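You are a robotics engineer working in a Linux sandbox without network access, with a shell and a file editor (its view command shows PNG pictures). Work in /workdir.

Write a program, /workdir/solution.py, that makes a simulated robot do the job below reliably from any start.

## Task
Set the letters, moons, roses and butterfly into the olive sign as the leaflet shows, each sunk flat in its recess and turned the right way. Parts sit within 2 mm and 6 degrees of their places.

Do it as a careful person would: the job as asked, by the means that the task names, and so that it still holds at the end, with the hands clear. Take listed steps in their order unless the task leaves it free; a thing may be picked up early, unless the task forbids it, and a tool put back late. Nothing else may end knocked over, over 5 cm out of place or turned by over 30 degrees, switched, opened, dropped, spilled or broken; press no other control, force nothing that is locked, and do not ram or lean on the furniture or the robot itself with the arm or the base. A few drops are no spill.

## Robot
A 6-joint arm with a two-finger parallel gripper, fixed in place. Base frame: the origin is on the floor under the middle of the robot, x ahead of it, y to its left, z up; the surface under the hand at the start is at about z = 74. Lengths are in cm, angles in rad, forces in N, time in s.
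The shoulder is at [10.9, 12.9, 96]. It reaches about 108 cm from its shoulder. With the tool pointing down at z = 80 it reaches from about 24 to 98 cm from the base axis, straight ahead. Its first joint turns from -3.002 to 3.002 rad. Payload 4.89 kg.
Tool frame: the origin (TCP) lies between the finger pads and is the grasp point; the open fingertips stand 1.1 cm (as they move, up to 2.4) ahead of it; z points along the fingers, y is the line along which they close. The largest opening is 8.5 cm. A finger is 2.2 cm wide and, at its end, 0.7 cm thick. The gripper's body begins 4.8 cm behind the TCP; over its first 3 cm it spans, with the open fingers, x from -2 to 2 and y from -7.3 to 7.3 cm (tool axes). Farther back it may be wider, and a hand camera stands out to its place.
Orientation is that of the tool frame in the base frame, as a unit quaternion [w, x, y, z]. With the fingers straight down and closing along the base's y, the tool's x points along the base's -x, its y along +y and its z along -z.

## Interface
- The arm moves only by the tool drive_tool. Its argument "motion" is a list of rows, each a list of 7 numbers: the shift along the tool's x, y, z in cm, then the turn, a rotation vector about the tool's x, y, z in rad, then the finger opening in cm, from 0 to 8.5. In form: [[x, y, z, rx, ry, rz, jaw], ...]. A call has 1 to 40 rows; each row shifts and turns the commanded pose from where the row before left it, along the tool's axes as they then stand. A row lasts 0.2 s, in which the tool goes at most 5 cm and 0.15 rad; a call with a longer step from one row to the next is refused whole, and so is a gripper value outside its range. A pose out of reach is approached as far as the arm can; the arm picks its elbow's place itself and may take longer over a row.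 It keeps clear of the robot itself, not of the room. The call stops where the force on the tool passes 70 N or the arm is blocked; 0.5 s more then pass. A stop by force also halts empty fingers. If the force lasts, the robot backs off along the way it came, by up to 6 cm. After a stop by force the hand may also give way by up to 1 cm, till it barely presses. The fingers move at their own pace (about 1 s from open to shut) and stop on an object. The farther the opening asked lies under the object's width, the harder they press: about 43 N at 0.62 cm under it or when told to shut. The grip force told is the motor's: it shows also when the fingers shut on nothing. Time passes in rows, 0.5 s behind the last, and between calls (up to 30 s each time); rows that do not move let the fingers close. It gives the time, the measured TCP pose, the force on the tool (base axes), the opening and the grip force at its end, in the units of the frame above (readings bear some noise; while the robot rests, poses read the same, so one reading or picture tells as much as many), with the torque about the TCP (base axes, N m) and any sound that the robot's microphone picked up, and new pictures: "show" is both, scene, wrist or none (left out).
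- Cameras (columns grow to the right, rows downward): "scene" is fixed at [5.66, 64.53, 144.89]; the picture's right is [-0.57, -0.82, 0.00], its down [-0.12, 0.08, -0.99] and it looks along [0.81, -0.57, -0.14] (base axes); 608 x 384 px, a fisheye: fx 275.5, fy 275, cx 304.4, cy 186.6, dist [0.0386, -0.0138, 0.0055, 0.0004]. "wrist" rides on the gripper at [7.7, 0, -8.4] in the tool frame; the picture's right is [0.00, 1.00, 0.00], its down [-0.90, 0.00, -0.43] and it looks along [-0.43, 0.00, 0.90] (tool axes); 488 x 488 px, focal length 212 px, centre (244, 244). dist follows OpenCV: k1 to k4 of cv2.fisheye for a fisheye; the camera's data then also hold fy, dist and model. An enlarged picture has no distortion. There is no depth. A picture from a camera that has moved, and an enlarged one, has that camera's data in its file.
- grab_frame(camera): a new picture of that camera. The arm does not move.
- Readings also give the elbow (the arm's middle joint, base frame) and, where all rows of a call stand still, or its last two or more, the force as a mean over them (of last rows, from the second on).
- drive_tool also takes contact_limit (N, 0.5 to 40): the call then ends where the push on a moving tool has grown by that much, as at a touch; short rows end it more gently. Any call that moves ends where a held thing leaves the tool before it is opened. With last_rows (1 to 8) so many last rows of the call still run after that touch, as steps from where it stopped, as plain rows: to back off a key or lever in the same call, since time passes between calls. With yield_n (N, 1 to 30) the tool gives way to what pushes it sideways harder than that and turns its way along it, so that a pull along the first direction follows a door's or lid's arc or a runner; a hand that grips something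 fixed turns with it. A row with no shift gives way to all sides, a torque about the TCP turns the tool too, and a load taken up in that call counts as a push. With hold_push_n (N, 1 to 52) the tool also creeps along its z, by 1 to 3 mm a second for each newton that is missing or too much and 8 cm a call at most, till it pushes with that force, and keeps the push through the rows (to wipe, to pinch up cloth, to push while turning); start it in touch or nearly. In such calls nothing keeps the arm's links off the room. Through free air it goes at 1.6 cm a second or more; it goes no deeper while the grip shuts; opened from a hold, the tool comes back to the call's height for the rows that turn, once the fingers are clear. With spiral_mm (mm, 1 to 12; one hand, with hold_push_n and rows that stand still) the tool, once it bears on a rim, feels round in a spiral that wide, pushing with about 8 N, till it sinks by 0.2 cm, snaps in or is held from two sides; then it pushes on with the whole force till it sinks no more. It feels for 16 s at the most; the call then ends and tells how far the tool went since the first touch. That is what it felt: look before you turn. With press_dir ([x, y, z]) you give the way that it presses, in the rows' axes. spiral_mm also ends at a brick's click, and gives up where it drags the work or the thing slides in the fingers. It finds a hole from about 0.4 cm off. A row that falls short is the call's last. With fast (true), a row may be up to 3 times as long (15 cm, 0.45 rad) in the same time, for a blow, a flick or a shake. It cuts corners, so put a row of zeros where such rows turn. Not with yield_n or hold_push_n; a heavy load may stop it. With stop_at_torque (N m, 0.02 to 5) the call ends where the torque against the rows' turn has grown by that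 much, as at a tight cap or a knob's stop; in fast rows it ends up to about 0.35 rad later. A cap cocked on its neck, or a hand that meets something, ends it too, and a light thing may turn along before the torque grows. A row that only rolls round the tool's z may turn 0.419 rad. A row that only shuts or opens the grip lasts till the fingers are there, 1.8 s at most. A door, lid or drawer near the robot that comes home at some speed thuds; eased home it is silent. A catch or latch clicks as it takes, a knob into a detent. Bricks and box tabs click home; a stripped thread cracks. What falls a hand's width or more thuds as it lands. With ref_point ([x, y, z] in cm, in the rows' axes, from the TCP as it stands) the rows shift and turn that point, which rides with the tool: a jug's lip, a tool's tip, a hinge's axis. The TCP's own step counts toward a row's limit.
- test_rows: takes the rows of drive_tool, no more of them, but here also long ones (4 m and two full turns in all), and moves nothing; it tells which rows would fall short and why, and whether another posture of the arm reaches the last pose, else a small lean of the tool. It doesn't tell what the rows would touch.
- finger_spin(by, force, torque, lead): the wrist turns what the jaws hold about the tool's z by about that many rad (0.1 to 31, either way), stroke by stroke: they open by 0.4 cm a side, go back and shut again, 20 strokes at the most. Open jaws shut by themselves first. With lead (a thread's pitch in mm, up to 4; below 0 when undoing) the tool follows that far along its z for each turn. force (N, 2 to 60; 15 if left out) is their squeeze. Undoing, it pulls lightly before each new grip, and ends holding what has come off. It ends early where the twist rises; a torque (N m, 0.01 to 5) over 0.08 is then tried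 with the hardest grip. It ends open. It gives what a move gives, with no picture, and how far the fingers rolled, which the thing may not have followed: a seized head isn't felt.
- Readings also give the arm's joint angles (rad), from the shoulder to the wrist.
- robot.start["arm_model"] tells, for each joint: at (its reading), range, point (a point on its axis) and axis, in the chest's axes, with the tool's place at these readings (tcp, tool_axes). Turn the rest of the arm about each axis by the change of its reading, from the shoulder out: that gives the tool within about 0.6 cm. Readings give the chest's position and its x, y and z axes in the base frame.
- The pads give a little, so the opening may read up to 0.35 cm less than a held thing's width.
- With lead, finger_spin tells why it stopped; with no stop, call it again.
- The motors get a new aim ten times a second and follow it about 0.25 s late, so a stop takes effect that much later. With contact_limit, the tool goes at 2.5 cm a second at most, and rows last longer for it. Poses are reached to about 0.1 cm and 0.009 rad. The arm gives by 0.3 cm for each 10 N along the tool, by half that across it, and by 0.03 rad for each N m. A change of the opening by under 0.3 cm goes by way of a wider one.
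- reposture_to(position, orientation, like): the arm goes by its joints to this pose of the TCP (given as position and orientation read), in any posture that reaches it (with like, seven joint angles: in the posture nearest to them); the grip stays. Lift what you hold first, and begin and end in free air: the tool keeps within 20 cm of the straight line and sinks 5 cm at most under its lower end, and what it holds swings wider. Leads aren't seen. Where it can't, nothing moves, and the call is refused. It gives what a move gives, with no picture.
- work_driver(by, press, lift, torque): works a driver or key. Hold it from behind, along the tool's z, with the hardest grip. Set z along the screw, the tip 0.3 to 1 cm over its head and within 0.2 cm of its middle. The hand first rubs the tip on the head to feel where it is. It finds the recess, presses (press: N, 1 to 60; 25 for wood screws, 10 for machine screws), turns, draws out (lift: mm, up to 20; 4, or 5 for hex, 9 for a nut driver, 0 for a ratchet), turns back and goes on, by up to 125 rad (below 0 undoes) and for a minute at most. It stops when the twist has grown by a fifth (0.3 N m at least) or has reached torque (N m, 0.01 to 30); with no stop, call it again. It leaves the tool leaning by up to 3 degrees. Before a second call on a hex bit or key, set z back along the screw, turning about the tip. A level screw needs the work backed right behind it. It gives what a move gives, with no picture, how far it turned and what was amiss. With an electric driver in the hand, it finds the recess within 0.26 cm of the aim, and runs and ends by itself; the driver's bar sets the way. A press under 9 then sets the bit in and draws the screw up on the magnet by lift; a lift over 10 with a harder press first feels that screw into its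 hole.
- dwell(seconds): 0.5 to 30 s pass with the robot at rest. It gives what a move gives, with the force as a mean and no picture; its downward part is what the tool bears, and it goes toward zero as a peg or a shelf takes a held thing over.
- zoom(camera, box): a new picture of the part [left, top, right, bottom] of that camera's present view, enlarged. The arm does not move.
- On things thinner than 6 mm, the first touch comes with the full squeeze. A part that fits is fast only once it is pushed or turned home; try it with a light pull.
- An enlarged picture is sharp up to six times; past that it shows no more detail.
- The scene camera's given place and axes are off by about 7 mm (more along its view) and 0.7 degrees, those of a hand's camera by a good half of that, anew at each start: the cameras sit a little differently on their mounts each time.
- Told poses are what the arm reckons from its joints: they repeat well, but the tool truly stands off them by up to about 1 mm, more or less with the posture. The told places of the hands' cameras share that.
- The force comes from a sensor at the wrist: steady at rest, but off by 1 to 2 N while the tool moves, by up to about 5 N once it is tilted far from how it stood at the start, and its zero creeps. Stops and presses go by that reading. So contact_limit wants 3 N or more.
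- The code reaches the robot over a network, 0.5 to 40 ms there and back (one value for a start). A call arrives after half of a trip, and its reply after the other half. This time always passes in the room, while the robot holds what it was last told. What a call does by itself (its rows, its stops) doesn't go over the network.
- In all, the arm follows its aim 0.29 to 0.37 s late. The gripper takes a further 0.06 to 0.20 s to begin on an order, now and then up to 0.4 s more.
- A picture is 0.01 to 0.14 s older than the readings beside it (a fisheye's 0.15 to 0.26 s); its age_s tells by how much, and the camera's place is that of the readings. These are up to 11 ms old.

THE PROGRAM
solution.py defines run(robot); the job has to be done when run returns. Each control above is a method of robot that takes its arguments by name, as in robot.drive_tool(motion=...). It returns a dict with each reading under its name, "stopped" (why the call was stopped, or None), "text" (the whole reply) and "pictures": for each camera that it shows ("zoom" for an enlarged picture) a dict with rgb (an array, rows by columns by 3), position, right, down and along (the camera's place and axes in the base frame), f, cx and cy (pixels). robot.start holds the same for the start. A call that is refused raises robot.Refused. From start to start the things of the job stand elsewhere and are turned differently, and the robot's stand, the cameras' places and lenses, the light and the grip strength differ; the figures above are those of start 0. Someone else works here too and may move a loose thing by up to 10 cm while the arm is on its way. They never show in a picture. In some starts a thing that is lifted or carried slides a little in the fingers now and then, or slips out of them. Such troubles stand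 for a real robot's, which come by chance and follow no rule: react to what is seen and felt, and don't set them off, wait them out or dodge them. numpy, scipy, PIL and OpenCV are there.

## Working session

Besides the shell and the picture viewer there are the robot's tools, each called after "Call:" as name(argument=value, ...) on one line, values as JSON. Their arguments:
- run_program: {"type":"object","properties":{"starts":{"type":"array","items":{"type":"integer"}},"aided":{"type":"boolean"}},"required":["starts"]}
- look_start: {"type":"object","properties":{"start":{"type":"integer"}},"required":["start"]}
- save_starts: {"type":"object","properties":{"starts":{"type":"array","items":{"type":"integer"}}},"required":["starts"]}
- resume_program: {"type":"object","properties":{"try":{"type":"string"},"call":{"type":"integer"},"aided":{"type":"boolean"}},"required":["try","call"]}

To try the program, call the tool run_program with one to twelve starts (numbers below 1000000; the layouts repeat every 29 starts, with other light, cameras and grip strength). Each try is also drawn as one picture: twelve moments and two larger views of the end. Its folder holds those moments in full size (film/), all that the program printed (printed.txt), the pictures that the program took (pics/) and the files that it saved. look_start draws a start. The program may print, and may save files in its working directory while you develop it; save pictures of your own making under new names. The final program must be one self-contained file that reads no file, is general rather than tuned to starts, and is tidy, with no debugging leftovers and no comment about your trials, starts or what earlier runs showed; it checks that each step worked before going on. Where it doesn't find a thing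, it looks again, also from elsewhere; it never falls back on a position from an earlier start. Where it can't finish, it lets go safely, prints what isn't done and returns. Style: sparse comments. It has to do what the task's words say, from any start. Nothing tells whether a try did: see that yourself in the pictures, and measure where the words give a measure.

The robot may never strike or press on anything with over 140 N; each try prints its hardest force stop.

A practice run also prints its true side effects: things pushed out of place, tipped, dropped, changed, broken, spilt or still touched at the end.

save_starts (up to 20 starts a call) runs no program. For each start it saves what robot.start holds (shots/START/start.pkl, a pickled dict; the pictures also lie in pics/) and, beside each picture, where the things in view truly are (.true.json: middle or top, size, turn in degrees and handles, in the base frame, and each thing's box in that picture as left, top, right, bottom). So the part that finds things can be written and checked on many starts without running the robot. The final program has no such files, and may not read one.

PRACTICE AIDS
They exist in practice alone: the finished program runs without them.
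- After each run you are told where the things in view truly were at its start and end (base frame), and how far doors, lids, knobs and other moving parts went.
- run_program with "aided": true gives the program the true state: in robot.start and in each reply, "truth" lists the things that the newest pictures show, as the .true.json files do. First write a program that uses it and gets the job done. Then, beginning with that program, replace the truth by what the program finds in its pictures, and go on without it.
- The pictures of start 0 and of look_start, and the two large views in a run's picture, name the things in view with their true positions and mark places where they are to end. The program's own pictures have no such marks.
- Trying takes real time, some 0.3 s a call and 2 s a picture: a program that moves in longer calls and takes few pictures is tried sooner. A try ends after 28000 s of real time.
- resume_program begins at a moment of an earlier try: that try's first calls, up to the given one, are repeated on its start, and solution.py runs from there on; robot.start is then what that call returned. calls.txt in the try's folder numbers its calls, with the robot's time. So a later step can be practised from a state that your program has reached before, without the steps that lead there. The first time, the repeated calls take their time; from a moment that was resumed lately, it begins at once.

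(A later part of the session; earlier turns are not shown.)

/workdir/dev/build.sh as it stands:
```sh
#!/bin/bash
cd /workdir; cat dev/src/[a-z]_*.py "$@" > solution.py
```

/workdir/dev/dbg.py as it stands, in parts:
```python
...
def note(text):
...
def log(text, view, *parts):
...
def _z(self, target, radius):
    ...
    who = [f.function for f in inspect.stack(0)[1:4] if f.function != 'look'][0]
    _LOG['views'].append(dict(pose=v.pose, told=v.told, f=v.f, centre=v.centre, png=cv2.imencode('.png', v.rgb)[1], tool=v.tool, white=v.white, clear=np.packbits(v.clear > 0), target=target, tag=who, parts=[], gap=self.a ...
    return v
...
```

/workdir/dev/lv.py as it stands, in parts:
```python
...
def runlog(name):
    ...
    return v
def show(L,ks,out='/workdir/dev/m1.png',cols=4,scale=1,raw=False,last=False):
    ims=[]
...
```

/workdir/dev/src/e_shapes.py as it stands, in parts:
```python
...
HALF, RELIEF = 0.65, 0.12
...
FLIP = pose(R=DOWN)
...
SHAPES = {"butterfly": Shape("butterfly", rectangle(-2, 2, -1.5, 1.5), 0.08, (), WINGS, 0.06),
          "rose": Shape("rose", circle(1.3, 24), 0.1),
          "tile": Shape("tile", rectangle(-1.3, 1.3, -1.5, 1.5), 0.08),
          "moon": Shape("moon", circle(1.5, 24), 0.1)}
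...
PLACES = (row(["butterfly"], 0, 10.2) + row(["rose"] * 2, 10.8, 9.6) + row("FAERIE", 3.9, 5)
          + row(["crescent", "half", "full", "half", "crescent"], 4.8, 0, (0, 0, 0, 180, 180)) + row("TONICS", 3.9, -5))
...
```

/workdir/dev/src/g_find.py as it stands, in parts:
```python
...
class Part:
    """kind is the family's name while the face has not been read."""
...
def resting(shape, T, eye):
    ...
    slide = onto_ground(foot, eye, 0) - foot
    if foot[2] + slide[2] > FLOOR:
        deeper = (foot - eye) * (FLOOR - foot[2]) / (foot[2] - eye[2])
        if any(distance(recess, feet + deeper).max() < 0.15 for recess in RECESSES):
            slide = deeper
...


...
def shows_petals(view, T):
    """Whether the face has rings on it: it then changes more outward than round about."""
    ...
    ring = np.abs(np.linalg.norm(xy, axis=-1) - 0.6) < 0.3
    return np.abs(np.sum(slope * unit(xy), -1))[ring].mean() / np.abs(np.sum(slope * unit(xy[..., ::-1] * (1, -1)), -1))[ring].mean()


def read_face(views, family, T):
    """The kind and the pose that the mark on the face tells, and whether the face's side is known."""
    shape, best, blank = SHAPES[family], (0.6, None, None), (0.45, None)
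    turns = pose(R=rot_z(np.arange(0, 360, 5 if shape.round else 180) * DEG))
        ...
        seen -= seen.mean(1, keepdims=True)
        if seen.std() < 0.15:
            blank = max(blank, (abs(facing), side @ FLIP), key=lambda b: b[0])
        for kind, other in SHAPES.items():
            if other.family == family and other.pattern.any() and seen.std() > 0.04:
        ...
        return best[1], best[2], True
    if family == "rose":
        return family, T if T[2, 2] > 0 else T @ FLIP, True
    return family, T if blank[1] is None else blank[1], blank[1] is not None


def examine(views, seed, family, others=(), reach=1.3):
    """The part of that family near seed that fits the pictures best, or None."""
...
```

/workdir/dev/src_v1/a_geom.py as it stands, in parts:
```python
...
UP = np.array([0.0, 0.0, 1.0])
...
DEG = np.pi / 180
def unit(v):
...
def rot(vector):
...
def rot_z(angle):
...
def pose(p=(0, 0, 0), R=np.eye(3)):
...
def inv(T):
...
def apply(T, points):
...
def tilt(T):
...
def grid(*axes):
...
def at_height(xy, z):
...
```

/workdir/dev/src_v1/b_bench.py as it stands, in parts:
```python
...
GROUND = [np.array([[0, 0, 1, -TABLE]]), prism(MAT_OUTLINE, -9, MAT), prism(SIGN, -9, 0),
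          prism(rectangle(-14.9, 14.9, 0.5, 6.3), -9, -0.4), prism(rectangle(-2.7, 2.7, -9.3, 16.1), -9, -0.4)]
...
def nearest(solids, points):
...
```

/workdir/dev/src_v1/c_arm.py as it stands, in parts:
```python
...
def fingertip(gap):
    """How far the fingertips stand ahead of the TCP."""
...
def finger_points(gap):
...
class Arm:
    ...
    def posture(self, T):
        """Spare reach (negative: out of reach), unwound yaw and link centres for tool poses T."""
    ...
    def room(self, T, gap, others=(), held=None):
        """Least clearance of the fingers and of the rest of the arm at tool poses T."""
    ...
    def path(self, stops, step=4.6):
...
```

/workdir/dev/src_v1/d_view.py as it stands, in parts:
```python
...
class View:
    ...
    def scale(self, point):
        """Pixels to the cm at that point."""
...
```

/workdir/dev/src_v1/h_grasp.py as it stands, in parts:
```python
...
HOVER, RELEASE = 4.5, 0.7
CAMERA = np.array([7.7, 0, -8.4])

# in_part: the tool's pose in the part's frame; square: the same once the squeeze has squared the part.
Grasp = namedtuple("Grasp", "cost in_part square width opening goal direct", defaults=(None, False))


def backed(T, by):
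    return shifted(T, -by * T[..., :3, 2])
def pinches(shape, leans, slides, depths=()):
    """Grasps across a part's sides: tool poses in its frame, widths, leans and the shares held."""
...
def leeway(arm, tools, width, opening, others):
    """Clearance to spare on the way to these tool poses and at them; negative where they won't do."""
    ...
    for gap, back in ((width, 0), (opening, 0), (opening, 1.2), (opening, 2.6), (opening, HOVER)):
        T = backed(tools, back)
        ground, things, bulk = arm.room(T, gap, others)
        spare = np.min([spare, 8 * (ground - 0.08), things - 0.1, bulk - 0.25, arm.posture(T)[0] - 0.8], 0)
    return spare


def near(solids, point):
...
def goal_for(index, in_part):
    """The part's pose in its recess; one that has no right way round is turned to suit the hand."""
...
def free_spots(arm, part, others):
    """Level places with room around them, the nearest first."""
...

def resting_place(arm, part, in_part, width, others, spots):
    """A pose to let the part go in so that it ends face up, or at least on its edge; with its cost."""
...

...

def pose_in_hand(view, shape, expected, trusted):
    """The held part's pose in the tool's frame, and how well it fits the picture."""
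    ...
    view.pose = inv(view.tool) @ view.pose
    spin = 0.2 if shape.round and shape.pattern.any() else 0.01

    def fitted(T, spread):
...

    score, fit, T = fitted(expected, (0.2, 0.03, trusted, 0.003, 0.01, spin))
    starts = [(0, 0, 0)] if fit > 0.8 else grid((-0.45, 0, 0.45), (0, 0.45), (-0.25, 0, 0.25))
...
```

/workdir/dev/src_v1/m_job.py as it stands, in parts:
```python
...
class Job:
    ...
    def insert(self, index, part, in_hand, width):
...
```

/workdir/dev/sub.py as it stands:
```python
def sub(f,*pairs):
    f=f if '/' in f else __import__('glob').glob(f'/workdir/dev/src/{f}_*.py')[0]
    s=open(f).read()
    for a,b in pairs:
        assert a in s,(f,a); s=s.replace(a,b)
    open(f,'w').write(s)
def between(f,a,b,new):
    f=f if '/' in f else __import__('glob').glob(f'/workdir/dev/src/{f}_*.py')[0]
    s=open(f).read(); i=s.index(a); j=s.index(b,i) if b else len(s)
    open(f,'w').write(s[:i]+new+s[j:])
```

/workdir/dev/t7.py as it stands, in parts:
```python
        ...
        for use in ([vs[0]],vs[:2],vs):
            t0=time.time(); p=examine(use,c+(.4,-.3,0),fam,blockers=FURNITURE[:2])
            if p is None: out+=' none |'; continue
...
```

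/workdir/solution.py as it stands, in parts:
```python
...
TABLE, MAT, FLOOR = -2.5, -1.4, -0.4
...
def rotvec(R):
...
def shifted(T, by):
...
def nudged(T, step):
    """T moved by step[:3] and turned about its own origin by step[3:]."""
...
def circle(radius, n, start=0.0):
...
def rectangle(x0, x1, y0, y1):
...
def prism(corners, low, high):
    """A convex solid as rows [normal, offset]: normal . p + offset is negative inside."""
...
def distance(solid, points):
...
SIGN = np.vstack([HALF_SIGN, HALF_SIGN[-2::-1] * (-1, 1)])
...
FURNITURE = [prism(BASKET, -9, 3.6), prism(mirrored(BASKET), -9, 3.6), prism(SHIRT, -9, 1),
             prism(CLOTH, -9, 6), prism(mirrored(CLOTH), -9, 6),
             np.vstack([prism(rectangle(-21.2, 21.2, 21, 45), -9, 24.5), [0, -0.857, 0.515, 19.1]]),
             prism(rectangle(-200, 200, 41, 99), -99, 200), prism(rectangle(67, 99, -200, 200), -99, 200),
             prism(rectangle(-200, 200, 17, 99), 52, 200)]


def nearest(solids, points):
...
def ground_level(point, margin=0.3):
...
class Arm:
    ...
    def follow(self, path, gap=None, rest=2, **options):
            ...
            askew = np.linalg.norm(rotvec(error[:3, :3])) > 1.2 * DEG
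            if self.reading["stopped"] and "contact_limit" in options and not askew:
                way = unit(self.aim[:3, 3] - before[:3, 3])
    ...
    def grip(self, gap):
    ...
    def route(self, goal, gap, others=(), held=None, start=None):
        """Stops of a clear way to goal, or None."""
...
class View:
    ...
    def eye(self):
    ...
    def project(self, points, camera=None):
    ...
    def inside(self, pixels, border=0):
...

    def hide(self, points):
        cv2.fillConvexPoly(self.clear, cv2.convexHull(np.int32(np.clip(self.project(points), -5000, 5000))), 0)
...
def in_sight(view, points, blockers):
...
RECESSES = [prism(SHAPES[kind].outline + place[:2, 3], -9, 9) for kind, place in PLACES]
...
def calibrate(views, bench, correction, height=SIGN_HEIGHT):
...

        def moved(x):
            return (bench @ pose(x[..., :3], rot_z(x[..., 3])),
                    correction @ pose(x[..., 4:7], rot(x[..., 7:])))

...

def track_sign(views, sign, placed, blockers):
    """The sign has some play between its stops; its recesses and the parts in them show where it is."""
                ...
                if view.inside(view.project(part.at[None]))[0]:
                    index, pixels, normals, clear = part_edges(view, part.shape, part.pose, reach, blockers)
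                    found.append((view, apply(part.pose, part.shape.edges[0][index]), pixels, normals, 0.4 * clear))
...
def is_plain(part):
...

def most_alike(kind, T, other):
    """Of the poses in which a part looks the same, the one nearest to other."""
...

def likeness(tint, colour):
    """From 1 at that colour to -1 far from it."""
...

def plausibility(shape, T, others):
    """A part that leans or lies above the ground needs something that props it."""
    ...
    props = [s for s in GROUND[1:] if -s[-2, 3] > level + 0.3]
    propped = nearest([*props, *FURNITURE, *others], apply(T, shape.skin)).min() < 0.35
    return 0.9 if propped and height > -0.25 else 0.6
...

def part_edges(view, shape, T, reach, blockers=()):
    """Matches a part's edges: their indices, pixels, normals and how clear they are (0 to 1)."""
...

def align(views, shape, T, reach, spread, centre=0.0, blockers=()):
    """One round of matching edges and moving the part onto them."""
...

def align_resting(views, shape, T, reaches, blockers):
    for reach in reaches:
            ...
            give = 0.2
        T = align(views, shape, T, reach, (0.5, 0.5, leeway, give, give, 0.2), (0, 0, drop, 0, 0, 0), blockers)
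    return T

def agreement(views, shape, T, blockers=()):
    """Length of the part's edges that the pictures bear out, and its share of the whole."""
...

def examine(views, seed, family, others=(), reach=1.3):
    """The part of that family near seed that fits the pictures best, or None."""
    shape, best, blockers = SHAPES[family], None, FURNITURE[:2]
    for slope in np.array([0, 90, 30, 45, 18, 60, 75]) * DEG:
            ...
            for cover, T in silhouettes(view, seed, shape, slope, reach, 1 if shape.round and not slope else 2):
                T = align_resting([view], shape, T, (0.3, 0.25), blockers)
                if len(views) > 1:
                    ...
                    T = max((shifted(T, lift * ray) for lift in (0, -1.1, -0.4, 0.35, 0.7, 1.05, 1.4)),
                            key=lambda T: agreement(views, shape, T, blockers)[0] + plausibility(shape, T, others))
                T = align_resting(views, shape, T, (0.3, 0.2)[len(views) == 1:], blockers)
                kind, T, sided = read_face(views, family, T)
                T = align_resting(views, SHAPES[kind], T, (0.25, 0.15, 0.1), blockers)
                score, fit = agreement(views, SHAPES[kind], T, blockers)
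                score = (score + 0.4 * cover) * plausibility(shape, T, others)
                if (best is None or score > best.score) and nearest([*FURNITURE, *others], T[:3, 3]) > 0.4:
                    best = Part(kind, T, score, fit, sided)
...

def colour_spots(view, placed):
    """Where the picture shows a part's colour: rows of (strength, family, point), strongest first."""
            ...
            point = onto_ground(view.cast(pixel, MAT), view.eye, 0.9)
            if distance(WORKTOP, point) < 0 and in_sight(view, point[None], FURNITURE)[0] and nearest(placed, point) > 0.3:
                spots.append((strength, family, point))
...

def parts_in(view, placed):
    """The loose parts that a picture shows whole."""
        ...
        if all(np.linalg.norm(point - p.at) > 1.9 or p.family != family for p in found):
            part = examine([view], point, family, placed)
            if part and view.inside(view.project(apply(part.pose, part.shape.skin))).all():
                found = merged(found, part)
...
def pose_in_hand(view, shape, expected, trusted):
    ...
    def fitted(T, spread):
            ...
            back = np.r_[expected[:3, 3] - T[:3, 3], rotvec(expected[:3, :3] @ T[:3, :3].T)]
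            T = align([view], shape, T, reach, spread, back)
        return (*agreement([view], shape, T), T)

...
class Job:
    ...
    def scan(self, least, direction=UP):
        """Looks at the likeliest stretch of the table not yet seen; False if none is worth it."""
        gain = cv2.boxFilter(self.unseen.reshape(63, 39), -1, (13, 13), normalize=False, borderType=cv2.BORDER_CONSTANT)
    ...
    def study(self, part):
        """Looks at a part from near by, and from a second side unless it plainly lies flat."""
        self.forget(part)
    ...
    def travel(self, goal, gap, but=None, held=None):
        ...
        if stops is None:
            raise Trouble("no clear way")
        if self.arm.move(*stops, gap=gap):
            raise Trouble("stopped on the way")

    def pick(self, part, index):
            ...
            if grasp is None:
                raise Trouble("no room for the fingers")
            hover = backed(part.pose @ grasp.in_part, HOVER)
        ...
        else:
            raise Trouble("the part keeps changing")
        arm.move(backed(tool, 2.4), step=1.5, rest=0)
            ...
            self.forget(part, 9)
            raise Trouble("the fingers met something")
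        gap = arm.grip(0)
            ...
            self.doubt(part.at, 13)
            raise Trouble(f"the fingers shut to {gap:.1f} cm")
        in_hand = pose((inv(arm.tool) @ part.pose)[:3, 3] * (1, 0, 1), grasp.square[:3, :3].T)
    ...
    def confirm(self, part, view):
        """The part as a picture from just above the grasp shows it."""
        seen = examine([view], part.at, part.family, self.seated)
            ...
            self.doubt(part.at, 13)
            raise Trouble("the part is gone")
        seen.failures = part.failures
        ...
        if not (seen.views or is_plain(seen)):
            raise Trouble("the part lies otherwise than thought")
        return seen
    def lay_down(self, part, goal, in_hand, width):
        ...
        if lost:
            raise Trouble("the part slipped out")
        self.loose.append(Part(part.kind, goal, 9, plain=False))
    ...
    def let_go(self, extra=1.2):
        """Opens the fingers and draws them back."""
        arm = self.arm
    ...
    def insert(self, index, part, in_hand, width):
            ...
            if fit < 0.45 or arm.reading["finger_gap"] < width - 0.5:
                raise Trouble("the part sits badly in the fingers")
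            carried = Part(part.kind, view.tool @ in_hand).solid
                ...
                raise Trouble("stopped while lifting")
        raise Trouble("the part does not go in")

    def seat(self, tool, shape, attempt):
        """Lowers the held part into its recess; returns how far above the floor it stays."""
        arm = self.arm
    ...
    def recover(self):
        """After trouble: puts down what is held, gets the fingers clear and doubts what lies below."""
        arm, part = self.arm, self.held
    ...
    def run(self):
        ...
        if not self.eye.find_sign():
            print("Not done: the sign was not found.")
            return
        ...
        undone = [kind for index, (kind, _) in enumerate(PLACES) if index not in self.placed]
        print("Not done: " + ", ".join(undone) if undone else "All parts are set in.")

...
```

```bash
cd /workdir/dev; cat > e2.py <<'E'
import sys; sys.path.insert(0,'/workdir/dev')
from sub import *
sub('g',
("""    return np.abs(np.sum(slope * unit(xy), -1))[ring].mean() / np.abs(np.sum(slope * unit(xy[..., ::-1] * (1, -1)), -1))[ring].mean()
""","""    outward, around = (np.abs(np.sum(slope * unit(d), -1))[ring].mean() for d in (xy, xy[..., ::-1] * (1, -1)))
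    return outward > 1.45 * around
"""),
("shape, best, blank = SHAPES[family], (0.6, None, None), (0.45, None)","shape, best, upright = SHAPES[family], (0.6, None, None), (0.45, None)"),
("""        if seen.std() < 0.15:
            blank = max(blank, (abs(facing), side @ FLIP), key=lambda b: b[0])
""","""        if family == "rose":
            face = T[2, 2] * facing > 0 if view.scale(T[:3, 3]) < 25 else shows_petals(view, side)
            upright = max(upright, (abs(facing), side if face else side @ FLIP), key=lambda b: b[0])
        elif seen.std() < 0.15:
            upright = max(upright, (abs(facing), side @ FLIP), key=lambda b: b[0])
"""),
("""    if family == "rose":
        return family, T if T[2, 2] > 0 else T @ FLIP, True
    return family, T if blank[1] is None else blank[1], blank[1] is not None
""","""    return family, T if upright[1] is None else upright[1], upright[1] is not None
"""))

sub('h',
("""

# in_part: the tool's pose in the part's frame; square: the same once the squeeze has squared the part.
Grasp = namedtuple("Grasp", "cost in_part square width opening goal direct", defaults=(None, False))
""","""
# in_part: the tool's pose in the part's frame; goal: where the part is taken; direct: goal is its recess.
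Grasp = namedtuple("Grasp", "cost in_part width opening goal direct", defaults=(None, False))
"""),
("""        T = backed(tools, back)
        ground, things, bulk = arm.room(T, gap, others)
        spare = np.min([spare, 8 * (ground - 0.08), things - 0.1, bulk - 0.25, arm.posture(T)[0] - 0.8], 0)
""","""        left = spare > -0.3
        T = backed(tools[left], back)
        ground, things, bulk = arm.room(T, gap, others)
        spare[left] = np.min([spare[left], 8 * (ground - 0.08), things - 0.1, bulk - 0.25, arm.posture(T)[0] - 0.8], 0)
"""))
between('h','def resting_place','def pose_in_hand','''def resting_place(arm, part, grasp, attitudes, others, spots):
    """The best pose to let the part go in, from its allowed attitudes; with its cost."""
    spot, yaw, attitude = grid(range(len(spots)), range(0, 360, 30), range(len(attitudes))).astype(int).T
    R = rot_z(yaw * DEG) @ attitudes[attitude]
    goals = pose(spots[spot] - np.outer(np.min(part.shape.skin @ R[:, 2].T, 0), UP), R)
    tools = goals @ grasp.in_part
    lean = np.pi - tilt(tools)
    turn = np.abs(arm.posture(tools)[1] - arm.posture(part.pose @ grasp.in_part)[1])
    cost = 2 * tilt(goals) ** 2 + 2 * lean ** 2 + 0.1 * turn + 0.1 * spot
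    order = [k for k in np.argsort(cost) if lean[k] < 57 * DEG][:60]
    good = leeway(arm, tools[order], grasp.width, grasp.opening, others) > 0
    return (goals[order[good.argmax()]], cost[order[good.argmax()]]) if good.any() else None


def ranked(arm, part, others, failed, candidates, skews=((0, 0),)):
    """The grasps among the candidates that the hand has reach and room for, the best first.

    A skew rolls the hand about its fingertips and turns it about the upright, off the part's sides.
    """
    possible = (candidates[3] > 0.25) & (tilt(part.pose @ candidates[0]) > 115 * DEG)
    pick, skew = grid(np.flatnonzero(possible), range(len(skews))).astype(int).T
    square, width, lean, held = (column[pick] for column in candidates)
    roll, turn = np.array(skews)[skew].T * DEG
    tip = pose(np.outer(fingertip(width), UP))
    tools = pose(part.at, rot_z(turn) @ part.pose[:3, :3]) @ square @ tip @ pose(R=rot(np.outer(roll, (1, 0, 0)))) @ inv(tip)
    in_part = inv(part.pose) @ tools
    corners = np.vstack([at_height(part.shape.outline, z) for z in (HALF, -HALF)])
    span = np.ceil(10 * np.abs(apply(inv(in_part), corners)[..., 1]).max(1) - 0.01) / 5
    slant = np.pi - tilt(tools)
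    spare, yaw, _ = arm.posture(tools)
    sight = unit(apply(backed(tools, HOVER), CAMERA[None])[:, 0] - part.at)
    cost = (1.5 * np.abs(lean) + 2 * slant ** 2 + 3 * np.maximum(0.7 - held, 0) + 2 * np.maximum(0.75 - sight[:, 2], 0)
            + 0.1 * np.abs(yaw - arm.posture(arm.tool)[1]) + 0.1 * width + 4 * np.abs(roll) + 2 * np.abs(turn)
            + 0.2 * np.abs(np.sum(square[:, :3, 3] * square[:, :3, 0], 1)))
    for T in failed:
        cost += (np.linalg.norm(tools[:, :3, 3] - T[:3, 3], axis=1) < 2.5) * (tools[:, :3, 1] @ T[:3, 1] > 0.85)
    usable = (slant < 52 * DEG) & (spare > 0.8) & (nearest(GROUND, apply(tools, finger_points(3.0)[::5])).min(1) > 0)
    grasps = []
    for size in np.unique(span):
        some = np.flatnonzero(usable & (span == size))
        some = some[np.argsort(cost[some])[:2500]]
        for extra, penalty in ((1.8, 0), (0.9, 0.4)):
            for first in range(0, len(some), 100):
                batch = some[first:first + 100]
                spare = leeway(arm, tools[batch], size, size + extra, others)
                grasps += [Grasp(cost[k] + penalty + (1 - s) ** 2, in_part[k], width[k], size + extra)
                           for k, s in zip(batch, spare) if s > 0]
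                if np.sum(spare > 0.3) > 30:
                    break
    return sorted(grasps, key=lambda grasp: grasp.cost)


def plan_grasp(arm, part, index, others, failed):
    """A grasp that takes the part straight to its recess, else one that lays it somewhere handier."""
    around = near(others, part.at)
    if index is not None and part.kind == PLACES[index][0] and tilt(part.pose) < 60 * DEG:
        for grasp in ranked(arm, part, around, failed, pinches(part.shape, (0, 7, -7, 14, -14), (0, 0.4, -0.4)))[:40]:
            goal = goal_for(index, grasp.in_part)
            tool = (goal @ grasp.in_part)[None]
            if leeway(arm, tool, grasp.width, grasp.width + RELEASE, near(others, goal[:3, 3]))[0] > 0:
                return grasp._replace(goal=goal, direct=True)
    spots, plans, leans = free_spots(arm, part, others), [], range(-180, 180, 10)
    # A square grasp lays the part face up, or from its face onto its edge; a skew one only carries it.
    slopes = np.array([0, 15, -15, 28, -28, 40, -40] + [90, -90] * bool(tilt(part.pose) > 110 * DEG)) * DEG
    skews = grid((0, 9, -9, 18, -18), [0] if part.shape.round else (0, 12, -12, 24, -24, 36, -36, 45))
    for options in ((pinches(part.shape, leans, (0, 0.4, -0.4, 0.8, -0.8), (-0.2, 0, 0.2, 0.45, 0.7)),),
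                    (pinches(part.shape, leans, (0, 0.5, -0.5), (-0.2, 0.1, 0.45)), skews)):
        for grasp in ranked(arm, part, around, failed, *options)[:200]:
            attitudes = part.pose[None, :3, :3] if options[1:] else rot(np.outer(slopes, grasp.in_part[:3, 1]))
            found = len(plans) < 12 and resting_place(arm, part, grasp, attitudes, others, spots)
            if found:
                plans.append(grasp._replace(cost=grasp.cost + found[1], goal=found[0]))
        if plans:
            return min(plans, key=lambda grasp: grasp.cost)
    return None


''')
sub('h',
("""    spin = 0.2 if shape.round and shape.pattern.any() else 0.01
""","""    spin = 0.2 if shape.round and shape.pattern.any() else 0.01
"""),
("(0.2, 0.03, trusted, 0.003, 0.01, spin))","(0.2, 0.03, trusted, 0.003, 0.01, 0.01))"))
E
python e2.py; ./build.sh; sed -i 's/,blockers=FURNITURE\[:2\])/)/' t7.py; python t7.py; cat > t24.py <<'E'
from lv import *
class R: pass
L=runlog('011'); r=R(); r.start=L['start']; arm=Arm(r); arm.bench=L['bench']
p=[Part(a,T,0,f) for v in L['views'][:12] for a,T,f in v['parts'] if a=='N'][-1]
t0=time.time(); g=plan_grasp(arm,p,16,[],[]); print(time.time()-t0); print(g and (g.cost,g.width,g.opening,(p.pose@g.in_part).round(2),g.goal.round(2)))
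E
python t24.py
```

```text
1 N 90 | tile 90 d0.10 fit 0.95 sc 6.0 0 0.2s | N 90 d0.10 fit 0.85 sc 10.5 1 0.7s | N 90 d0.11 fit 0.79 sc 7.9 1 1.1s |
1 crescent 90 | moon 90 d0.01 fit 0.92 sc 7.5 0 0.0s | cres 90 d0.01 fit 0.86 sc 8.8 1 0.5s | cres 90 d0.03 fit 0.83 sc 7.4 1 0.6s |
8 F 37 | F 38 d0.22 fit 0.94 sc 14.7 1 0.2s | F 37 d0.22 fit 0.91 sc 11.6 1 0.8s | F 37 d0.22 fit 0.91 sc 12.5 1 1.1s |
11 S 90 | tile 90 d0.22 fit 0.96 sc 5.8 0 0.1s | tile 90 d0.23 fit 0.86 sc 6.3 0 0.5s | tile 90 d0.24 fit 0.77 sc 6.0 0 0.6s |
11 half 40 | half 39 d0.21 fit 0.88 sc 10.9 1 0.1s | half 39 d0.25 fit 0.93 sc 11.7 1 0.8s | half 39 d0.24 fit 0.84 sc 10.3 1 1.1s |
14 E 39 | E 40 d0.16 fit 0.94 sc 16.4 1 0.2s | E 40 d0.14 fit 0.86 sc 11.9 1 0.8s | E 40 d0.15 fit 0.85 sc 11.7 1 1.2s |
14 E 90 | tile 90 d0.18 fit 0.96 sc 6.2 0 0.2s | E 90 d0.20 fit 0.91 sc 10.7 1 0.8s | E 90 d0.20 fit 0.87 sc 8.2 1 0.8s |
15 R 90 | tile 90 d0.12 fit 0.91 sc 5.8 0 0.2s | R 90 d0.11 fit 0.79 sc 8.2 1 0.8s | none |
18 A 45 | A 44 d0.09 fit 0.92 sc 14.0 1 0.2s | A 44 d0.04 fit 0.89 sc 13.5 1 0.8s | A 44 d0.04 fit 0.87 sc 12.0 1 1.1s |
18 E 23 | E 23 d0.11 fit 0.94 sc 16.7 1 0.2s | E 23 d0.09 fit 0.93 sc 16.8 1 0.9s | E 23 d0.09 fit 0.92 sc 16.4 1 1.1s |
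22 E 28 | E 28 d0.09 fit 0.94 sc 16.5 1 0.2s | E 28 d0.15 fit 0.94 sc 16.1 1 0.8s | E 28 d0.14 fit 0.91 sc 15.4 1 1.1s |
22 R 28 | R 28 d0.12 fit 0.91 sc 15.1 1 0.2s | R 28 d0.16 fit 0.87 sc 14.4 1 0.8s | R 28 d0.17 fit 0.87 sc 14.4 1 1.0s |
28 A 22 | A 21 d0.23 fit 0.90 sc 13.2 1 0.2s | A 22 d0.22 fit 0.79 sc 11.4 1 0.8s | A 22 d0.23 fit 0.81 sc 11.6 1 1.0s |
28 half 44 | half 45 d0.16 fit 0.87 sc 10.9 1 0.1s | half 44 d0.14 fit 0.89 sc 11.0 1 0.7s | half 44 d0.13 fit 0.88 sc 10.6 1 1.0s |
19 A 31 | A 31 d0.14 fit 0.87 sc 14.2 1 0.2s | A 31 d0.15 fit 0.88 sc 13.2 1 0.8s | A 31 d0.15 fit 0.88 sc 12.7 1 1.0s |
19 C 26 | C 26 d0.12 fit 0.90 sc 13.8 1 0.2s | C 27 d0.13 fit 0.88 sc 13.1 1 0.8s | C 26 d0.14 fit 0.88 sc 12.7 1 1.1s |
24 A 90 | tile 90 d0.06 fit 0.95 sc 6.1 0 0.2s | tile 90 d0.07 fit 0.92 sc 7.3 0 0.8s | tile 90 d0.08 fit 0.75 sc 6.7 0 1.2s |
24 C 25 | C 25 d0.11 fit 0.90 sc 13.7 1 0.2s | C 25 d0.04 fit 0.87 sc 12.7 1 0.8s | C 25 d0.10 fit 0.81 sc 11.8 1 1.0s |
0.20274949073791504
(np.float64(6.957166104521715), np.float64(3.0), np.float64(4.9), array([[  0.2 ,   0.97,   0.17, -27.29],
       [  0.74,  -0.26,   0.62,  30.63],
       [  0.64,  -0.  ,  -0.77,   0.1 ],
       [  0.  ,   0.  ,   0.  ,   1.  ]]), array([[ -0.87,   0.5 ,  -0.  , -21.  ],
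       [ -0.5 ,  -0.87,  -0.  ,  12.  ],
       [ -0.  ,  -0.  ,   1.  ,  -0.75],
       [  0.  ,   0.  ,   0.  ,   1.  ]]))
```

```bash
cd /workdir/dev; cat > e3.py <<'E'
import sys; sys.path.insert(0,'/workdir/dev')
from sub import *
sub('b',
("""             prism(rectangle(-200, 200, 17, 99), 52, 200)]
""","""             prism(rectangle(-200, 200, 17, 99), 52, 200)]
SCREENS = [*FURNITURE[:2], prism(SIGN, -9, -0.2)]
"""))
sub('d',
("""    def hide(self, points):""","""    def shows(self, part):
        return self.inside(self.project(apply(part.pose, part.shape.skin))).all()

    def hide(self, points):"""))
sub('f',
("""        def moved(x):
            return pose(at_height(x[..., :2], 0), rot_z(x[..., 2]))
""","""        if not found:
            break

        def moved(x):
            return pose(at_height(x[..., :2], 0), rot_z(x[..., 2]))
"""),
("def track_sign(views, sign, placed, blockers):","def track_sign(views, sign, placed, blockers=()):"),
("part_edges(view, part.shape, part.pose, reach, blockers)","part_edges(view, part.shape, part.pose, reach, [*SCREENS, *blockers])"))
sub('g',
("def part_edges(view, shape, T, reach, blockers=()):","def part_edges(view, shape, T, reach, blockers):"),
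("def align(views, shape, T, reach, spread, centre=0.0, blockers=()):","def align(views, shape, T, reach, spread, centre=0.0, blockers=SCREENS):"),
("def align_resting(views, shape, T, reaches, blockers):","def align_resting(views, shape, T, reaches):"),
("(0, 0, drop, 0, 0, 0), blockers)","(0, 0, drop, 0, 0, 0))"),
("def agreement(views, shape, T, blockers=()):","def agreement(views, shape, T, blockers=SCREENS):"),
("shape, best, blockers = SHAPES[family], None, FURNITURE[:2]","shape, best = SHAPES[family], None"),
("(0.3, 0.25), blockers)","(0.3, 0.25))"),("agreement(views, shape, T, blockers)[0]","agreement(views, shape, T)[0]"),
("[len(views) == 1:], blockers)","[len(views) == 1:])"),("(0.25, 0.15, 0.1), blockers)","(0.25, 0.15, 0.1))"),
("agreement(views, SHAPES[kind], T, blockers)","agreement(views, SHAPES[kind], T)"),
("plausibility(shape, T, others)","plausibility(shape, T, seated)"),("*FURNITURE, *others], apply","*FURNITURE, *seated], apply"),
("family, others=(), reach=1.3","family, seated=(), reach=1.3"),
("nearest([*FURNITURE, *others], T[:3, 3]) > 0.4:","is_vacant(T[:3, 3], seated):"),
("def examine(views, seed,","""def is_vacant(point, seated):
    return nearest(FURNITURE, point) > 0.4 and (point[2] > 1.3 or nearest([s[:-2] for s in seated], point) > -0.3)


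def examine(views, seed,"""),
("def colour_spots(view, placed):","def colour_spots(view, seated):"),
("and nearest(placed, point) > 0.3:","and is_vacant(point, seated):"),
("def parts_in(view, placed):","def parts_in(view, seated):"),("colour_spots(view, placed)","colour_spots(view, seated)"),
("examine([view], point, family, placed)","examine([view], point, family, seated)"),
("if part and view.inside(view.project(apply(part.pose, part.shape.skin))).all():","if part and view.shows(part):"),
("def most_alike(kind, T, other):","""def is_known(part):
    return bool(part.views) or is_plain(part)


def most_alike(kind, T, other):"""),
("def likeness(tint, colour):",'''def sits(index, part, sign):
    """Whether that is the right part for a recess, flat in it and turned the right way."""
    kind, place = PLACES[index]
    step = inv(sign @ place) @ most_alike(kind, part.pose, sign @ place)
    turn = np.abs(rotvec(step[:3, :3])[2])
    return part.kind == kind and np.linalg.norm(step[:3, 3]) < 0.19 and tilt(step) < 4.5 * DEG and turn < 3.2 * DEG


def likeness(tint, colour):'''))
sub('h',("T = align([view], shape, T, reach, spread, back)","T = align([view], shape, T, reach, spread, back, ())"),
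("agreement([view], shape, T), T)","agreement([view], shape, T, ()), T)"))
E
python e3.py; cat > src/m_job.py <<'E'
# ---------------------------------------------------------------- keeping track of the parts

MIDDLE = np.array([0, 2.5, 0])


class Stock:
    """Where the parts are: loose, or placed in the sign."""

    def __init__(self, arm, eye):
        self.arm, self.eye = arm, eye
        self.sign = np.eye(4)
        self.loose, self.placed = [], {}
        self.doubts, self.ghosts, self.failed = [], [], []
        self.ground = np.array([(x, y, ground_level(np.array([x, y, 0.0])) + 1)
                                for x, y in grid(range(-62, 63, 2), range(-38, 39, 2))])
        outside = np.maximum(distance(prism(rectangle(-40, 36, -26, 32), -9, 9), self.ground), 0)
        self.likely = np.exp(-outside / 5) * (nearest(FURNITURE, self.ground) > 0.8)
        self.unseen = self.likely.copy()

    def part_in(self, index):
        return Part(PLACES[index][0], self.sign @ self.placed[index], 9, plain=False)

    @property
    def seated(self):
        return [self.part_in(index).solid for index in self.placed]

    def obstacles(self, but=None):
        return [part.solid for part in self.loose if part is not but] + self.seated

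    def wanted(self):
        return Counter(kind for index, (kind, _) in enumerate(PLACES) if index not in self.placed)

    def at_hand(self):
        return Counter(part.kind for part in self.loose)

    def failures(self, part):
        return sum(np.linalg.norm(T[:3, 3] - part.at) < 3.5 for T in self.failed)

    def forget(self, part):
        self.loose = [p for p in self.loose if p is not part]

    def enter(self, part):
        self.loose = [p for p in self.loose if np.linalg.norm(p.at - part.at) > 2] + [part]

    def doubt(self, point, look=True):
        close = np.linalg.norm((self.ground - point)[:, :2], axis=1) < 13
        self.unseen[close & (self.likely > 0)] = 3
        if look:
            self.doubts.append(self.ground[np.linalg.norm(self.ground - point, axis=1).argmin()])

    def track(self, views, blockers=()):
        lying = [p.solid for p in self.loose if distance(GROUND[2], p.at) < 3]
        self.sign = track_sign(views, self.sign, self.placed, [*lying, *blockers])

    def adopt(self, part):
        """Counts the part as placed if it sits in a recess of its own."""
        for index, (kind, place) in enumerate(PLACES):
            if index not in self.placed and sits(index, part, self.sign):
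                self.placed[index] = most_alike(kind, inv(self.sign) @ part.pose, place)
                self.forget(part)
                return True
        return False

    def unplace(self, index):
        part = self.part_in(index)
        del self.placed[index]
        self.enter(part)
        return part

    def scan(self, target, extent, direction=UP):
        view = self.eye.look(target, direction, 15 + 1.3 * extent, 5 + extent, self.obstacles())
        if view is None:
            return
        if any(view.shows(self.part_in(index)) for index in self.placed):
            self.track([view])
        for index, part in [(index, self.part_in(index)) for index in self.placed]:
            if view.shows(part) and agreement([view], part.shape, part.pose)[1] < 0.55:
                log(f"scan doubts {index}", view)
                self.unplace(index)
        for part in parts_in(view, self.seated):
            if part.kind != part.family or all(np.linalg.norm(part.at - at) > 1.5 for at in self.ghosts):
                self.loose = merged(self.loose, part)
        rings = view.project(self.ground[:, None] + at_height(circle(2.2, 6), 0))
        shown = view.inside(rings).all(1) & (view.scale(self.ground) > 7) & (unit(view.eye - self.ground)[:, 2] > 0.6)
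        self.unseen[shown] *= ~in_sight(view, self.ground[shown], FURNITURE)

    def search(self, least, direction=UP, cells=13):
        """Looks at the likeliest stretch of the table not yet seen; False if none is worth it."""
        unseen = self.unseen.reshape(63, 39)
        gain = cv2.boxFilter(unseen, -1, (cells, cells), normalize=False, borderType=cv2.BORDER_CONSTANT)
        gain += 0.01 * cv2.GaussianBlur(unseen, (0, 0), 3)
        if gain.max() < least:
            return False
        target, before = self.ground[gain.argmax()], self.unseen.sum()
        away = np.abs(self.ground - target).max(1)
        box = away < cells
        self.scan(target, away[box & (self.unseen >= 0.02 * self.unseen[box].max())].max(), direction)
        if before - self.unseen.sum() < 0.25 * gain.max():
            self.unseen[box] *= 0.3
        return True

    def review(self):
        """Looks again where there was trouble, and closely at whatever lies on the sign."""
        while self.doubts:
            self.scan(self.doubts.pop(), 8)
        for part in [p for p in self.loose if not p.views and distance(GROUND[2][:-2], p.at) < 0]:
            if part in self.loose:
                self.study(part)

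    def study(self, part):
        """Looks at a part from near by, and from a second side unless it plainly lies flat."""
        self.forget(part)
        others = self.obstacles() + [part.solid]
        views = [self.eye.look(part.at, radius=4.5, others=others)]
        seeds = [(family, seed) for _, family, seed in colour_spots(views[0], self.seated)
                 if np.linalg.norm((seed - part.at)[:2]) < 2.6] if views[0] else []
        found = max(filter(None, (examine(views, seed, family, self.seated) for family, seed in seeds)),
                    key=lambda p: p.score, default=None)
        for turn in range(3):
            if found is None or (found.sided and (turn or is_plain(found))):
                break
            side = unit((found.pose[:3, 2] + 0.1 * unit(self.arm.base - found.at)) * (1, 1, 0))
            if not found.sided:
                front, back = nearest(FURNITURE, found.at + np.outer((3, -3), side))
                side *= (-1) ** (turn + (back > front))
            view = self.eye.look(found.at, unit(side + 1.1 * UP), radius=4.5, others=others)
            if view:
                views.append(view)
                found = examine(views, found.at, found.family, self.seated) or found
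        note(f"study {part.kind} {part.at.round(1)} -> " + (f"{found.kind} {found.at.round(2)} tilt {tilt(found.pose) / DEG:.0f} fit {found.fit:.2f} n {len(views)}" if found else "none"))
        if found is None:
            if part.kind != part.family and all(np.linalg.norm(part.at - at) > 1.5 for at in self.ghosts):
                self.doubt(part.at, look=False)
            self.ghosts.append(part.at)
            return
        found.views = views
        self.enter(found)
        if distance(GROUND[2][:-2], found.at) < 0:
            self.track(views)
            self.adopt(found)

    def confirm(self, part, view):
        """The part as a picture from just above the grasp shows it."""
        seen = examine([view], part.at, part.family, self.seated)
        if part.views and not is_plain(part):
            T = align_resting(part.views + [view], part.shape, part.pose, (0.2, 0.1))
            score, fit = agreement([view], part.shape, T)
            if fit > 0.5 and (seen is None or fit > seen.fit - 0.25):
                seen = Part(part.kind, T, score, fit, part.sided)
                seen.views = part.views
        self.forget(part)
        if seen is None:
            self.doubt(part.at)
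            raise Trouble("the part is gone")
        if seen.kind == part.kind:
            seen.pose = most_alike(seen.kind, seen.pose, part.pose)
        self.enter(seen)
        if seen.kind != part.kind or not is_known(seen):
            raise Trouble("the part lies otherwise than thought")
        return seen

    def find(self, index):
        """A loose part for that recess, or one that may be it and has to be turned over."""
        kind = PLACES[index][0]
        family, slants, way = SHAPES[kind].family, [(0, -0.4, 1), (0.4, 0.2, 1)], (UP, 13)
        for _ in range(150):
            if index in self.placed:
                break
            kin = sorted((p for p in self.loose if p.family == family), key=lambda p: self.failures(p) - 0.1 * p.score)
            matches = [p for p in kin if p.kind == kind]
            unread = [p for p in kin if p.kind == family and not p.views]
            hidden = [p for p in kin if p.kind == family and p.views and p.fit > 0.6 and self.failures(p) < 3]
            spare = [p for p in kin if not p.views and (self.at_hand() - self.wanted())[p.kind]]
            if matches and is_known(matches[0]):
                return matches[0]
            if matches or (unread and unread[0].score > 4):
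                self.study((matches or unread)[0])
            elif self.search(3, *way):
                continue
            elif spare or unread:
                self.study((spare or unread)[0])
            elif hidden:
                return hidden[0]
            elif not self.search(0.2, *way):
                if not slants:
                    break
                way, self.unseen = (unit(np.array(slants.pop(0))), 9), self.likely.copy()
        return None

    def inspect(self, index, views):
        """Counts the part in a recess as placed if the pictures bear that out, else looks into it."""
        kind, place = PLACES[index]
        shape, T, stereo = SHAPES[kind], self.sign @ place, len(views) > 1
        self.placed.pop(index, None)
        for reach in (0.3, 0.2, 0.1, 0.1):
            T = align(views, shape, T, reach, (0.3, 0.3, *((0.3, 0.1, 0.1) if stereo else (0.001,) * 3), 0.2))
        fit = agreement(views, shape, T)[1]
        read, facing, _ = read_face(views, shape.family, T)
        step = inv(self.sign @ place) @ T
        log(f"chk {index} {kind} {read} fit {fit:.2f} off {step[:3, 3].round(2)} tilt {tilt(T) / DEG:.1f} turn {rotvec(step[:3, :3])[2] / DEG:.1f} n {len(views)}", views[0], Part(kind, T))
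        same = read == kind and np.trace(inv(T) @ most_alike(kind, facing, T)) > 3.5
        if not (fit > 0.55 and same and self.adopt(Part(kind, T))):
            self.study(Part(kind, T, plain=False))

    def verify(self):
        """Checks every placed part from two sides."""
        sides = []
        for y in (-0.4, 0.4):
            if self.eye.look(MIDDLE, unit(np.array([0, y, 1])), 26, 13, self.obstacles()):
                sides.append([self.eye.zoom(MIDDLE + at, 8.5) for at in grid((-5.5, 5.5), (-4, 4), [0])])
        self.track(sum(sides, []))
        for index in sorted(self.placed):
            part = self.part_in(index)
            views = [view for side in sides for view in [v for v in side if v.shows(part)][:1]]
            if views:
                self.inspect(index, views)
            else:
                self.study(self.unplace(index))


# ---------------------------------------------------------------- the job

class Job:
    def __init__(self, robot):
        self.robot, self.arm = robot, Arm(robot)
        self.eye = Eye(robot, self.arm)
        self.stock = Stock(self.arm, self.eye)
        self.held, self.width = None, 0.0

    def is_holding(self):
        return self.held is not None and self.arm.reading["finger_gap"] > self.width - 0.5

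    def follow(self, path, **options):
        stopped = self.arm.follow(path, **options)
        if self.held and not self.is_holding():
            raise Trouble("the part slipped out")
        if stopped and "contact_limit" not in options:
            raise Trouble("stopped on the way")
        return stopped

    def move(self, goal, step, **options):
        return self.follow(self.arm.path([goal], step), **options)

    def travel(self, goal, gap=None, but=None, in_hand=None):
        load = None if in_hand is None else apply(in_hand, self.held.shape.skin[::3])
        stops = self.arm.route(goal, gap or self.arm.reading["finger_gap"], self.stock.obstacles(but), load)
        if stops is None:
            raise Trouble("no clear way")
        self.follow(self.arm.path(stops), gap=gap)

    def let_go(self, gap):
        """Opens the fingers and draws them back."""
        arm = self.arm
        arm.grip(gap)
        self.held = None
        arm.move(backed(inv(arm.bench) @ arm.aim, HOVER), step=1.5)

    def pick(self, part, index, grasp):
        """Grips the part and lifts it; returns the grasp used and the part's pose in the hand."""
        arm, stock = self.arm, self.stock
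        for _ in range(3):
            self.travel(backed(part.pose @ grasp.in_part, HOVER), grasp.opening, part)
            before, part = part, stock.confirm(part, self.eye.zoom(part.at, 4.5))
            tool, others = part.pose @ grasp.in_part, stock.obstacles(part)
            same = np.linalg.norm(rotvec((inv(before.pose) @ part.pose)[:3, :3])) < 8 * DEG
            if same and leeway(arm, tool[None], grasp.width, grasp.opening, others)[0] > -0.05:
                break
            grasp = plan_grasp(arm, part, index, others, stock.failed)
            if grasp is None:
                raise Trouble("no room for the fingers")
        else:
            raise Trouble("the part keeps changing")
        note(f"pick {index} {part.kind} at {part.at.round(1)} tilt {tilt(part.pose) / DEG:.0f} yaw {np.arctan2(part.pose[1, 0], part.pose[0, 0]) / DEG:.1f} direct {grasp.direct} lean {180 - tilt(tool) / DEG:.0f}")
        stock.forget(part)
        stock.failed.append(tool)
        self.move(backed(tool, 2.4), 1.5, rest=0, contact_limit=8)
        if self.move(tool, 0.5, contact_limit=6) and np.linalg.norm((arm.tool - tool)[:3, 3]) > 0.2:
            raise Trouble("the fingers met something")
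        gap = arm.grip(grasp.width - 0.75)
        if not grasp.width - 0.4 < gap < max(grasp.width + 0.2, grasp.opening - 0.8 - grasp.direct):
            raise Trouble(f"the fingers shut to {gap:.1f} cm")
        self.held, self.width = part, grasp.width
        in_hand = pose((inv(arm.tool) @ part.pose)[:3, 3] * (1, 0, 1), grasp.in_part[:3, :3].T)
        rise = shifted(tool, 2.5 * UP)
        if min(arm.room(rise, grasp.width, stock.obstacles())[1:]) < 0.2 or arm.posture(rise)[0] < 0.3:
            rise = backed(tool, 3.5)
        self.move(rise, 1.0, rest=0)
        stock.failed.pop()
        return grasp, in_hand

    def lay_down(self, goal, in_hand, opening):
        part, tool = self.held, goal @ inv(in_hand)
        self.travel(shifted(tool, 2.5 * UP), in_hand=in_hand)
        self.move(shifted(tool, -0.5 * UP), 0.3, rest=0, contact_limit=4)
        self.let_go(opening)
        self.stock.study(Part(part.kind, goal, plain=False))

    def insert(self, index, in_hand):
        arm, stock, part, width = self.arm, self.stock, self.held, self.width
        goal, trusted = goal_for(index, inv(in_hand)), 0.04
        self.travel(shifted(stock.sign @ goal @ inv(in_hand), 2.9 * UP), in_hand=in_hand)
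        for _ in range(4):
            view = self.eye.zoom(goal[:3, 3] + UP, 5)
            before, (in_hand, fit) = in_hand, pose_in_hand(view, part.shape, in_hand, trusted)
            carried = Part(part.kind, view.tool @ in_hand)
            log(f"ins {index} {part.kind} fit {fit:.2f} moved {(in_hand - before)[:3, 3].round(2)} {(rotvec(in_hand[:3, :3] @ before[:3, :3].T) / DEG).round(1)}", view, carried)
            if fit < 0.45:
                raise Trouble("the part sits badly in the fingers")
            view.hide(apply(carried.pose, 1.05 * part.shape.skin))
            stock.track([view])
            tool = stock.sign @ goal @ inv(in_hand)
            # Where the part has slid deeper into the fingers, they reach the sign first.
            short = max(0, -apply(tool, finger_points(width))[:, 2].min())
            if short > 0.15 or leeway(arm, shifted(tool, 0.3 * UP)[None], width, width + RELEASE, stock.seated)[0] < -0.2:
                raise Trouble("the part sits badly in the fingers")
            height = self.seat(shifted(tool, short * UP), part.shape)
            if height < 0.13:
                self.let_go(width + RELEASE)
                return self.check(index)
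            if height > 0.9:
                raise Trouble("something lies in the way")
            if height > 0.3:
                in_hand, trusted = shifted(in_hand, (height + FLOOR) * -UP @ tool[:3, :3]), 0.02
            self.move(shifted(stock.sign @ goal @ inv(in_hand), 2.9 * UP), 1.0)
        raise Trouble("the part does not go in")

    def seat(self, tool, shape):
        """Lowers the held part into its recess; returns how far above the floor it stays."""
        arm = self.arm
        if self.move(shifted(tool, 0.75 * UP), 0.5, rest=3, contact_limit=6):
            return (arm.tool - tool)[2, 3]
        e0 = (arm.tool - tool)[:2, 3]
        aim = shifted(tool, np.clip(tool - arm.tool, -0.1, 0.1)[:3, 3] * (0.7, 0.7, 0))
        self.move(shifted(aim, -0.6 * UP), 0.12, rest=0, contact_limit=6)
        text = f"  sign {self.stock.sign[:2, 3].round(2)} {rotvec(self.stock.sign[:3, :3])[2] / DEG:.1f} e0 {e0.round(2)} land {(arm.tool - tool)[:3, 3].round(2)}"
        for radius, rows, enough in ((0, 3, 0.05), (0.13, 10, 0.12), (0.26, 14, 0.12)):
            if enough < (arm.tool - tool)[2, 3] < 0.6:
                phase = np.linspace(0, np.pi, rows + 1)[1:]
                sway = radius * np.abs(np.sin(phase))[:, None] ** 0.3 * np.c_[np.cos(2.5 * phase), np.sin(2.5 * phase)]
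                twist = np.outer(np.sin(3 * phase), UP) * (0 if shape.round else 1.2 * DEG)
                self.follow(nudged(aim, np.c_[sway, np.full(rows, -0.12), twist]))
                text += f" w{radius} {(arm.tool - tool)[2, 3]:.2f}"
        note(text)
        return (arm.tool - tool)[2, 3]

    def check(self, index):
        """A moon's turn is judged from straight above, where its raised face looks true."""
        kind, place = PLACES[index]
        above = kind in ("crescent", "half") and self.eye.look(place[:3, 3], UP, 17, 5.5, self.stock.obstacles())
        view = above or self.eye.zoom(place[:3, 3], 5.5)
        self.stock.sign = track_sign([view], self.stock.sign, self.stock.placed, [Part(kind, place).solid, prism(SHAPES[kind].outline * 1.2 + place[:2, 3], -1, 0)])
        self.stock.inspect(index, [view])

    def recover(self):
        """After trouble: puts down what is held, gets the fingers clear and doubts what lies below."""
        arm, stock = self.arm, self.stock
        if self.is_holding():
            stock.doubt(arm.tool[:3, 3])
            tool = pose(free_spots(arm, self.held, stock.obstacles())[0] + 3.2 * UP, arm.tool[:3, :3])
            try:
                self.move(backed(arm.tool, 2), 1.0, rest=0)
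                self.travel(shifted(tool, 3 * UP))
                self.move(shifted(tool, -1.5 * UP), 0.3, rest=0, contact_limit=4)
            except Trouble:
                pass
        tips = apply(arm.tool, 2.4 * UP[None])[0]
        if self.held or tips[2] < ground_level(tips) + 2.5:
            stock.doubt(tips)
            self.let_go(max(arm.gap, arm.reading["finger_gap"] + 0.8))

    def advance(self, part, index):
        """Takes the part to its recess, or first moves it or what is in its way."""
        stock = self.stock
        in_way = [p for p in stock.loose if p is not part and distance(RECESSES[index], p.at) < 2.8]
        around = sorted(stock.loose, key=lambda p: np.linalg.norm(p.at - part.at))
        for other in in_way + [p for p in around if np.linalg.norm(p.at - part.at) < 7]:
            if not is_known(other):
                return stock.study(other)
            recess = index if other is part else None
            grasp = plan_grasp(self.arm, other, recess, stock.obstacles(other), stock.failed)
            if grasp:
                grasp, in_hand = self.pick(other, recess, grasp)
                return self.insert(index, in_hand) if grasp.direct else self.lay_down(grasp.goal, in_hand, grasp.opening)
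        hemming = [i for i in stock.placed if distance(RECESSES[i], part.at) < 3]
        note(f"TROUBLE {index} no room at {part.at.round(1)} tilt {tilt(part.pose) / DEG:.0f}")
        if hemming and len(part.views) > 1:
            stock.unplace(hemming[0]).views = part.views
        else:
            stock.study(part)

    def fill(self, index):
        for _ in range(10):
            self.stock.review()
            part = self.stock.find(index)
            if part is None:
                return
            try:
                self.advance(part, index)
            except (Trouble, self.robot.Refused) as trouble:
                note(f"TROUBLE {index} {part.kind}: {trouble} ({str(self.arm.reading['stopped'])[:70]})")
                self.recover()

    def run(self):
        stock = self.stock
        if not (self.eye.find_sign() or self.eye.find_sign()):
            print("Not done: the sign was not found.")
            return
        while stock.wanted() - stock.at_hand() and stock.search(12):
            pass
        note(f"survey missing {dict(stock.wanted() - stock.at_hand())} extra {dict(stock.at_hand() - stock.wanted())}")
        for _ in range(3):
            for index in range(len(PLACES)):
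                self.fill(index)
            stock.verify()
            if not stock.wanted():
                break
        log("end", self.eye.look(MIDDLE, UP, 30, 14, stock.obstacles()))
        print("Not done: " + ", ".join(stock.wanted().elements()) if stock.wanted() else "All parts are set in.")


def run(robot):
    Job(robot).run()
E
sed -i 's/placed=list(_JOB.placed))/placed=dict(_JOB.stock.placed), sign=_JOB.stock.sign)/' dbg.py; ./build.sh dev/dbg.py; cd ..; python -c "import solution"; python -m pyflakes solution.py 2>&1 | head
```

```text
python3.13: No module named pyflakes
```

```bash
cd /workdir/dev; cat > e4.py <<'E'
import sys; sys.path.insert(0,'/workdir/dev')
from sub import *
sub('g',("""    if foot[2] + slide[2] > FLOOR:
""","""    if foot[2] + slide[2] > FLOOR / 2 > foot[2]:
"""),(".max() < 0.15 for recess",".max() < 0.55 for recess"))
sub('m',
("""        self.stock.sign = track_sign([view], self.stock.sign, self.stock.placed, [Part(kind, place).solid, prism(SHAPES[kind].outline * 1.2 + place[:2, 3], -1, 0)])
""","""        self.stock.track([view], [Part(kind, self.stock.sign @ place).solid])
"""),
("""        self.move(backed(tool, 2.4), 1.5, rest=0, contact_limit=8)
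""",""),
("""        stock.failed.append(tool)
""",""),
("""        arm, stock = self.arm, self.stock
        for _ in range(3):
            self.travel(backed(part""","""        arm, stock = self.arm, self.stock
        stock.failed.append(part.pose @ grasp.in_part)
        for _ in range(3):
            self.travel(backed(part"""),
("plan_grasp(arm, part, index, others, stock.failed)","plan_grasp(arm, part, index, others, stock.failed[:-1])"),
("""            raise Trouble(f"the fingers shut""","""            stock.ghosts.append(part.at)
            raise Trouble(f"the fingers shut"""),
("way, self.unseen = (unit(np.array(slants.pop(0))), 9), self.likely.copy()","way, self.unseen, self.ghosts = (unit(np.array(slants.pop(0))), 9), self.likely.copy(), []"))
E
python e4.py; ./build.sh dev/dbg.py; python t7.py | cut -c1-100 | head -4
```

```text
Traceback (most recent call last):
  File "/workdir/dev/t7.py", line 9, in <module>
    t0=time.time(); p=examine(use,c+(.4,-.3,0),fam)
                      ~~~~~~~^^^^^^^^^^^^^^^^^^^^^^
  File "/workdir/solution.py", line 1673, in examine
    for v in views: _LOG['views'][v.k]['parts'].append((p.kind, p.pose, p.fit))
                                  ^^^
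AttributeError: 'View' object has no attribute 'k'
```

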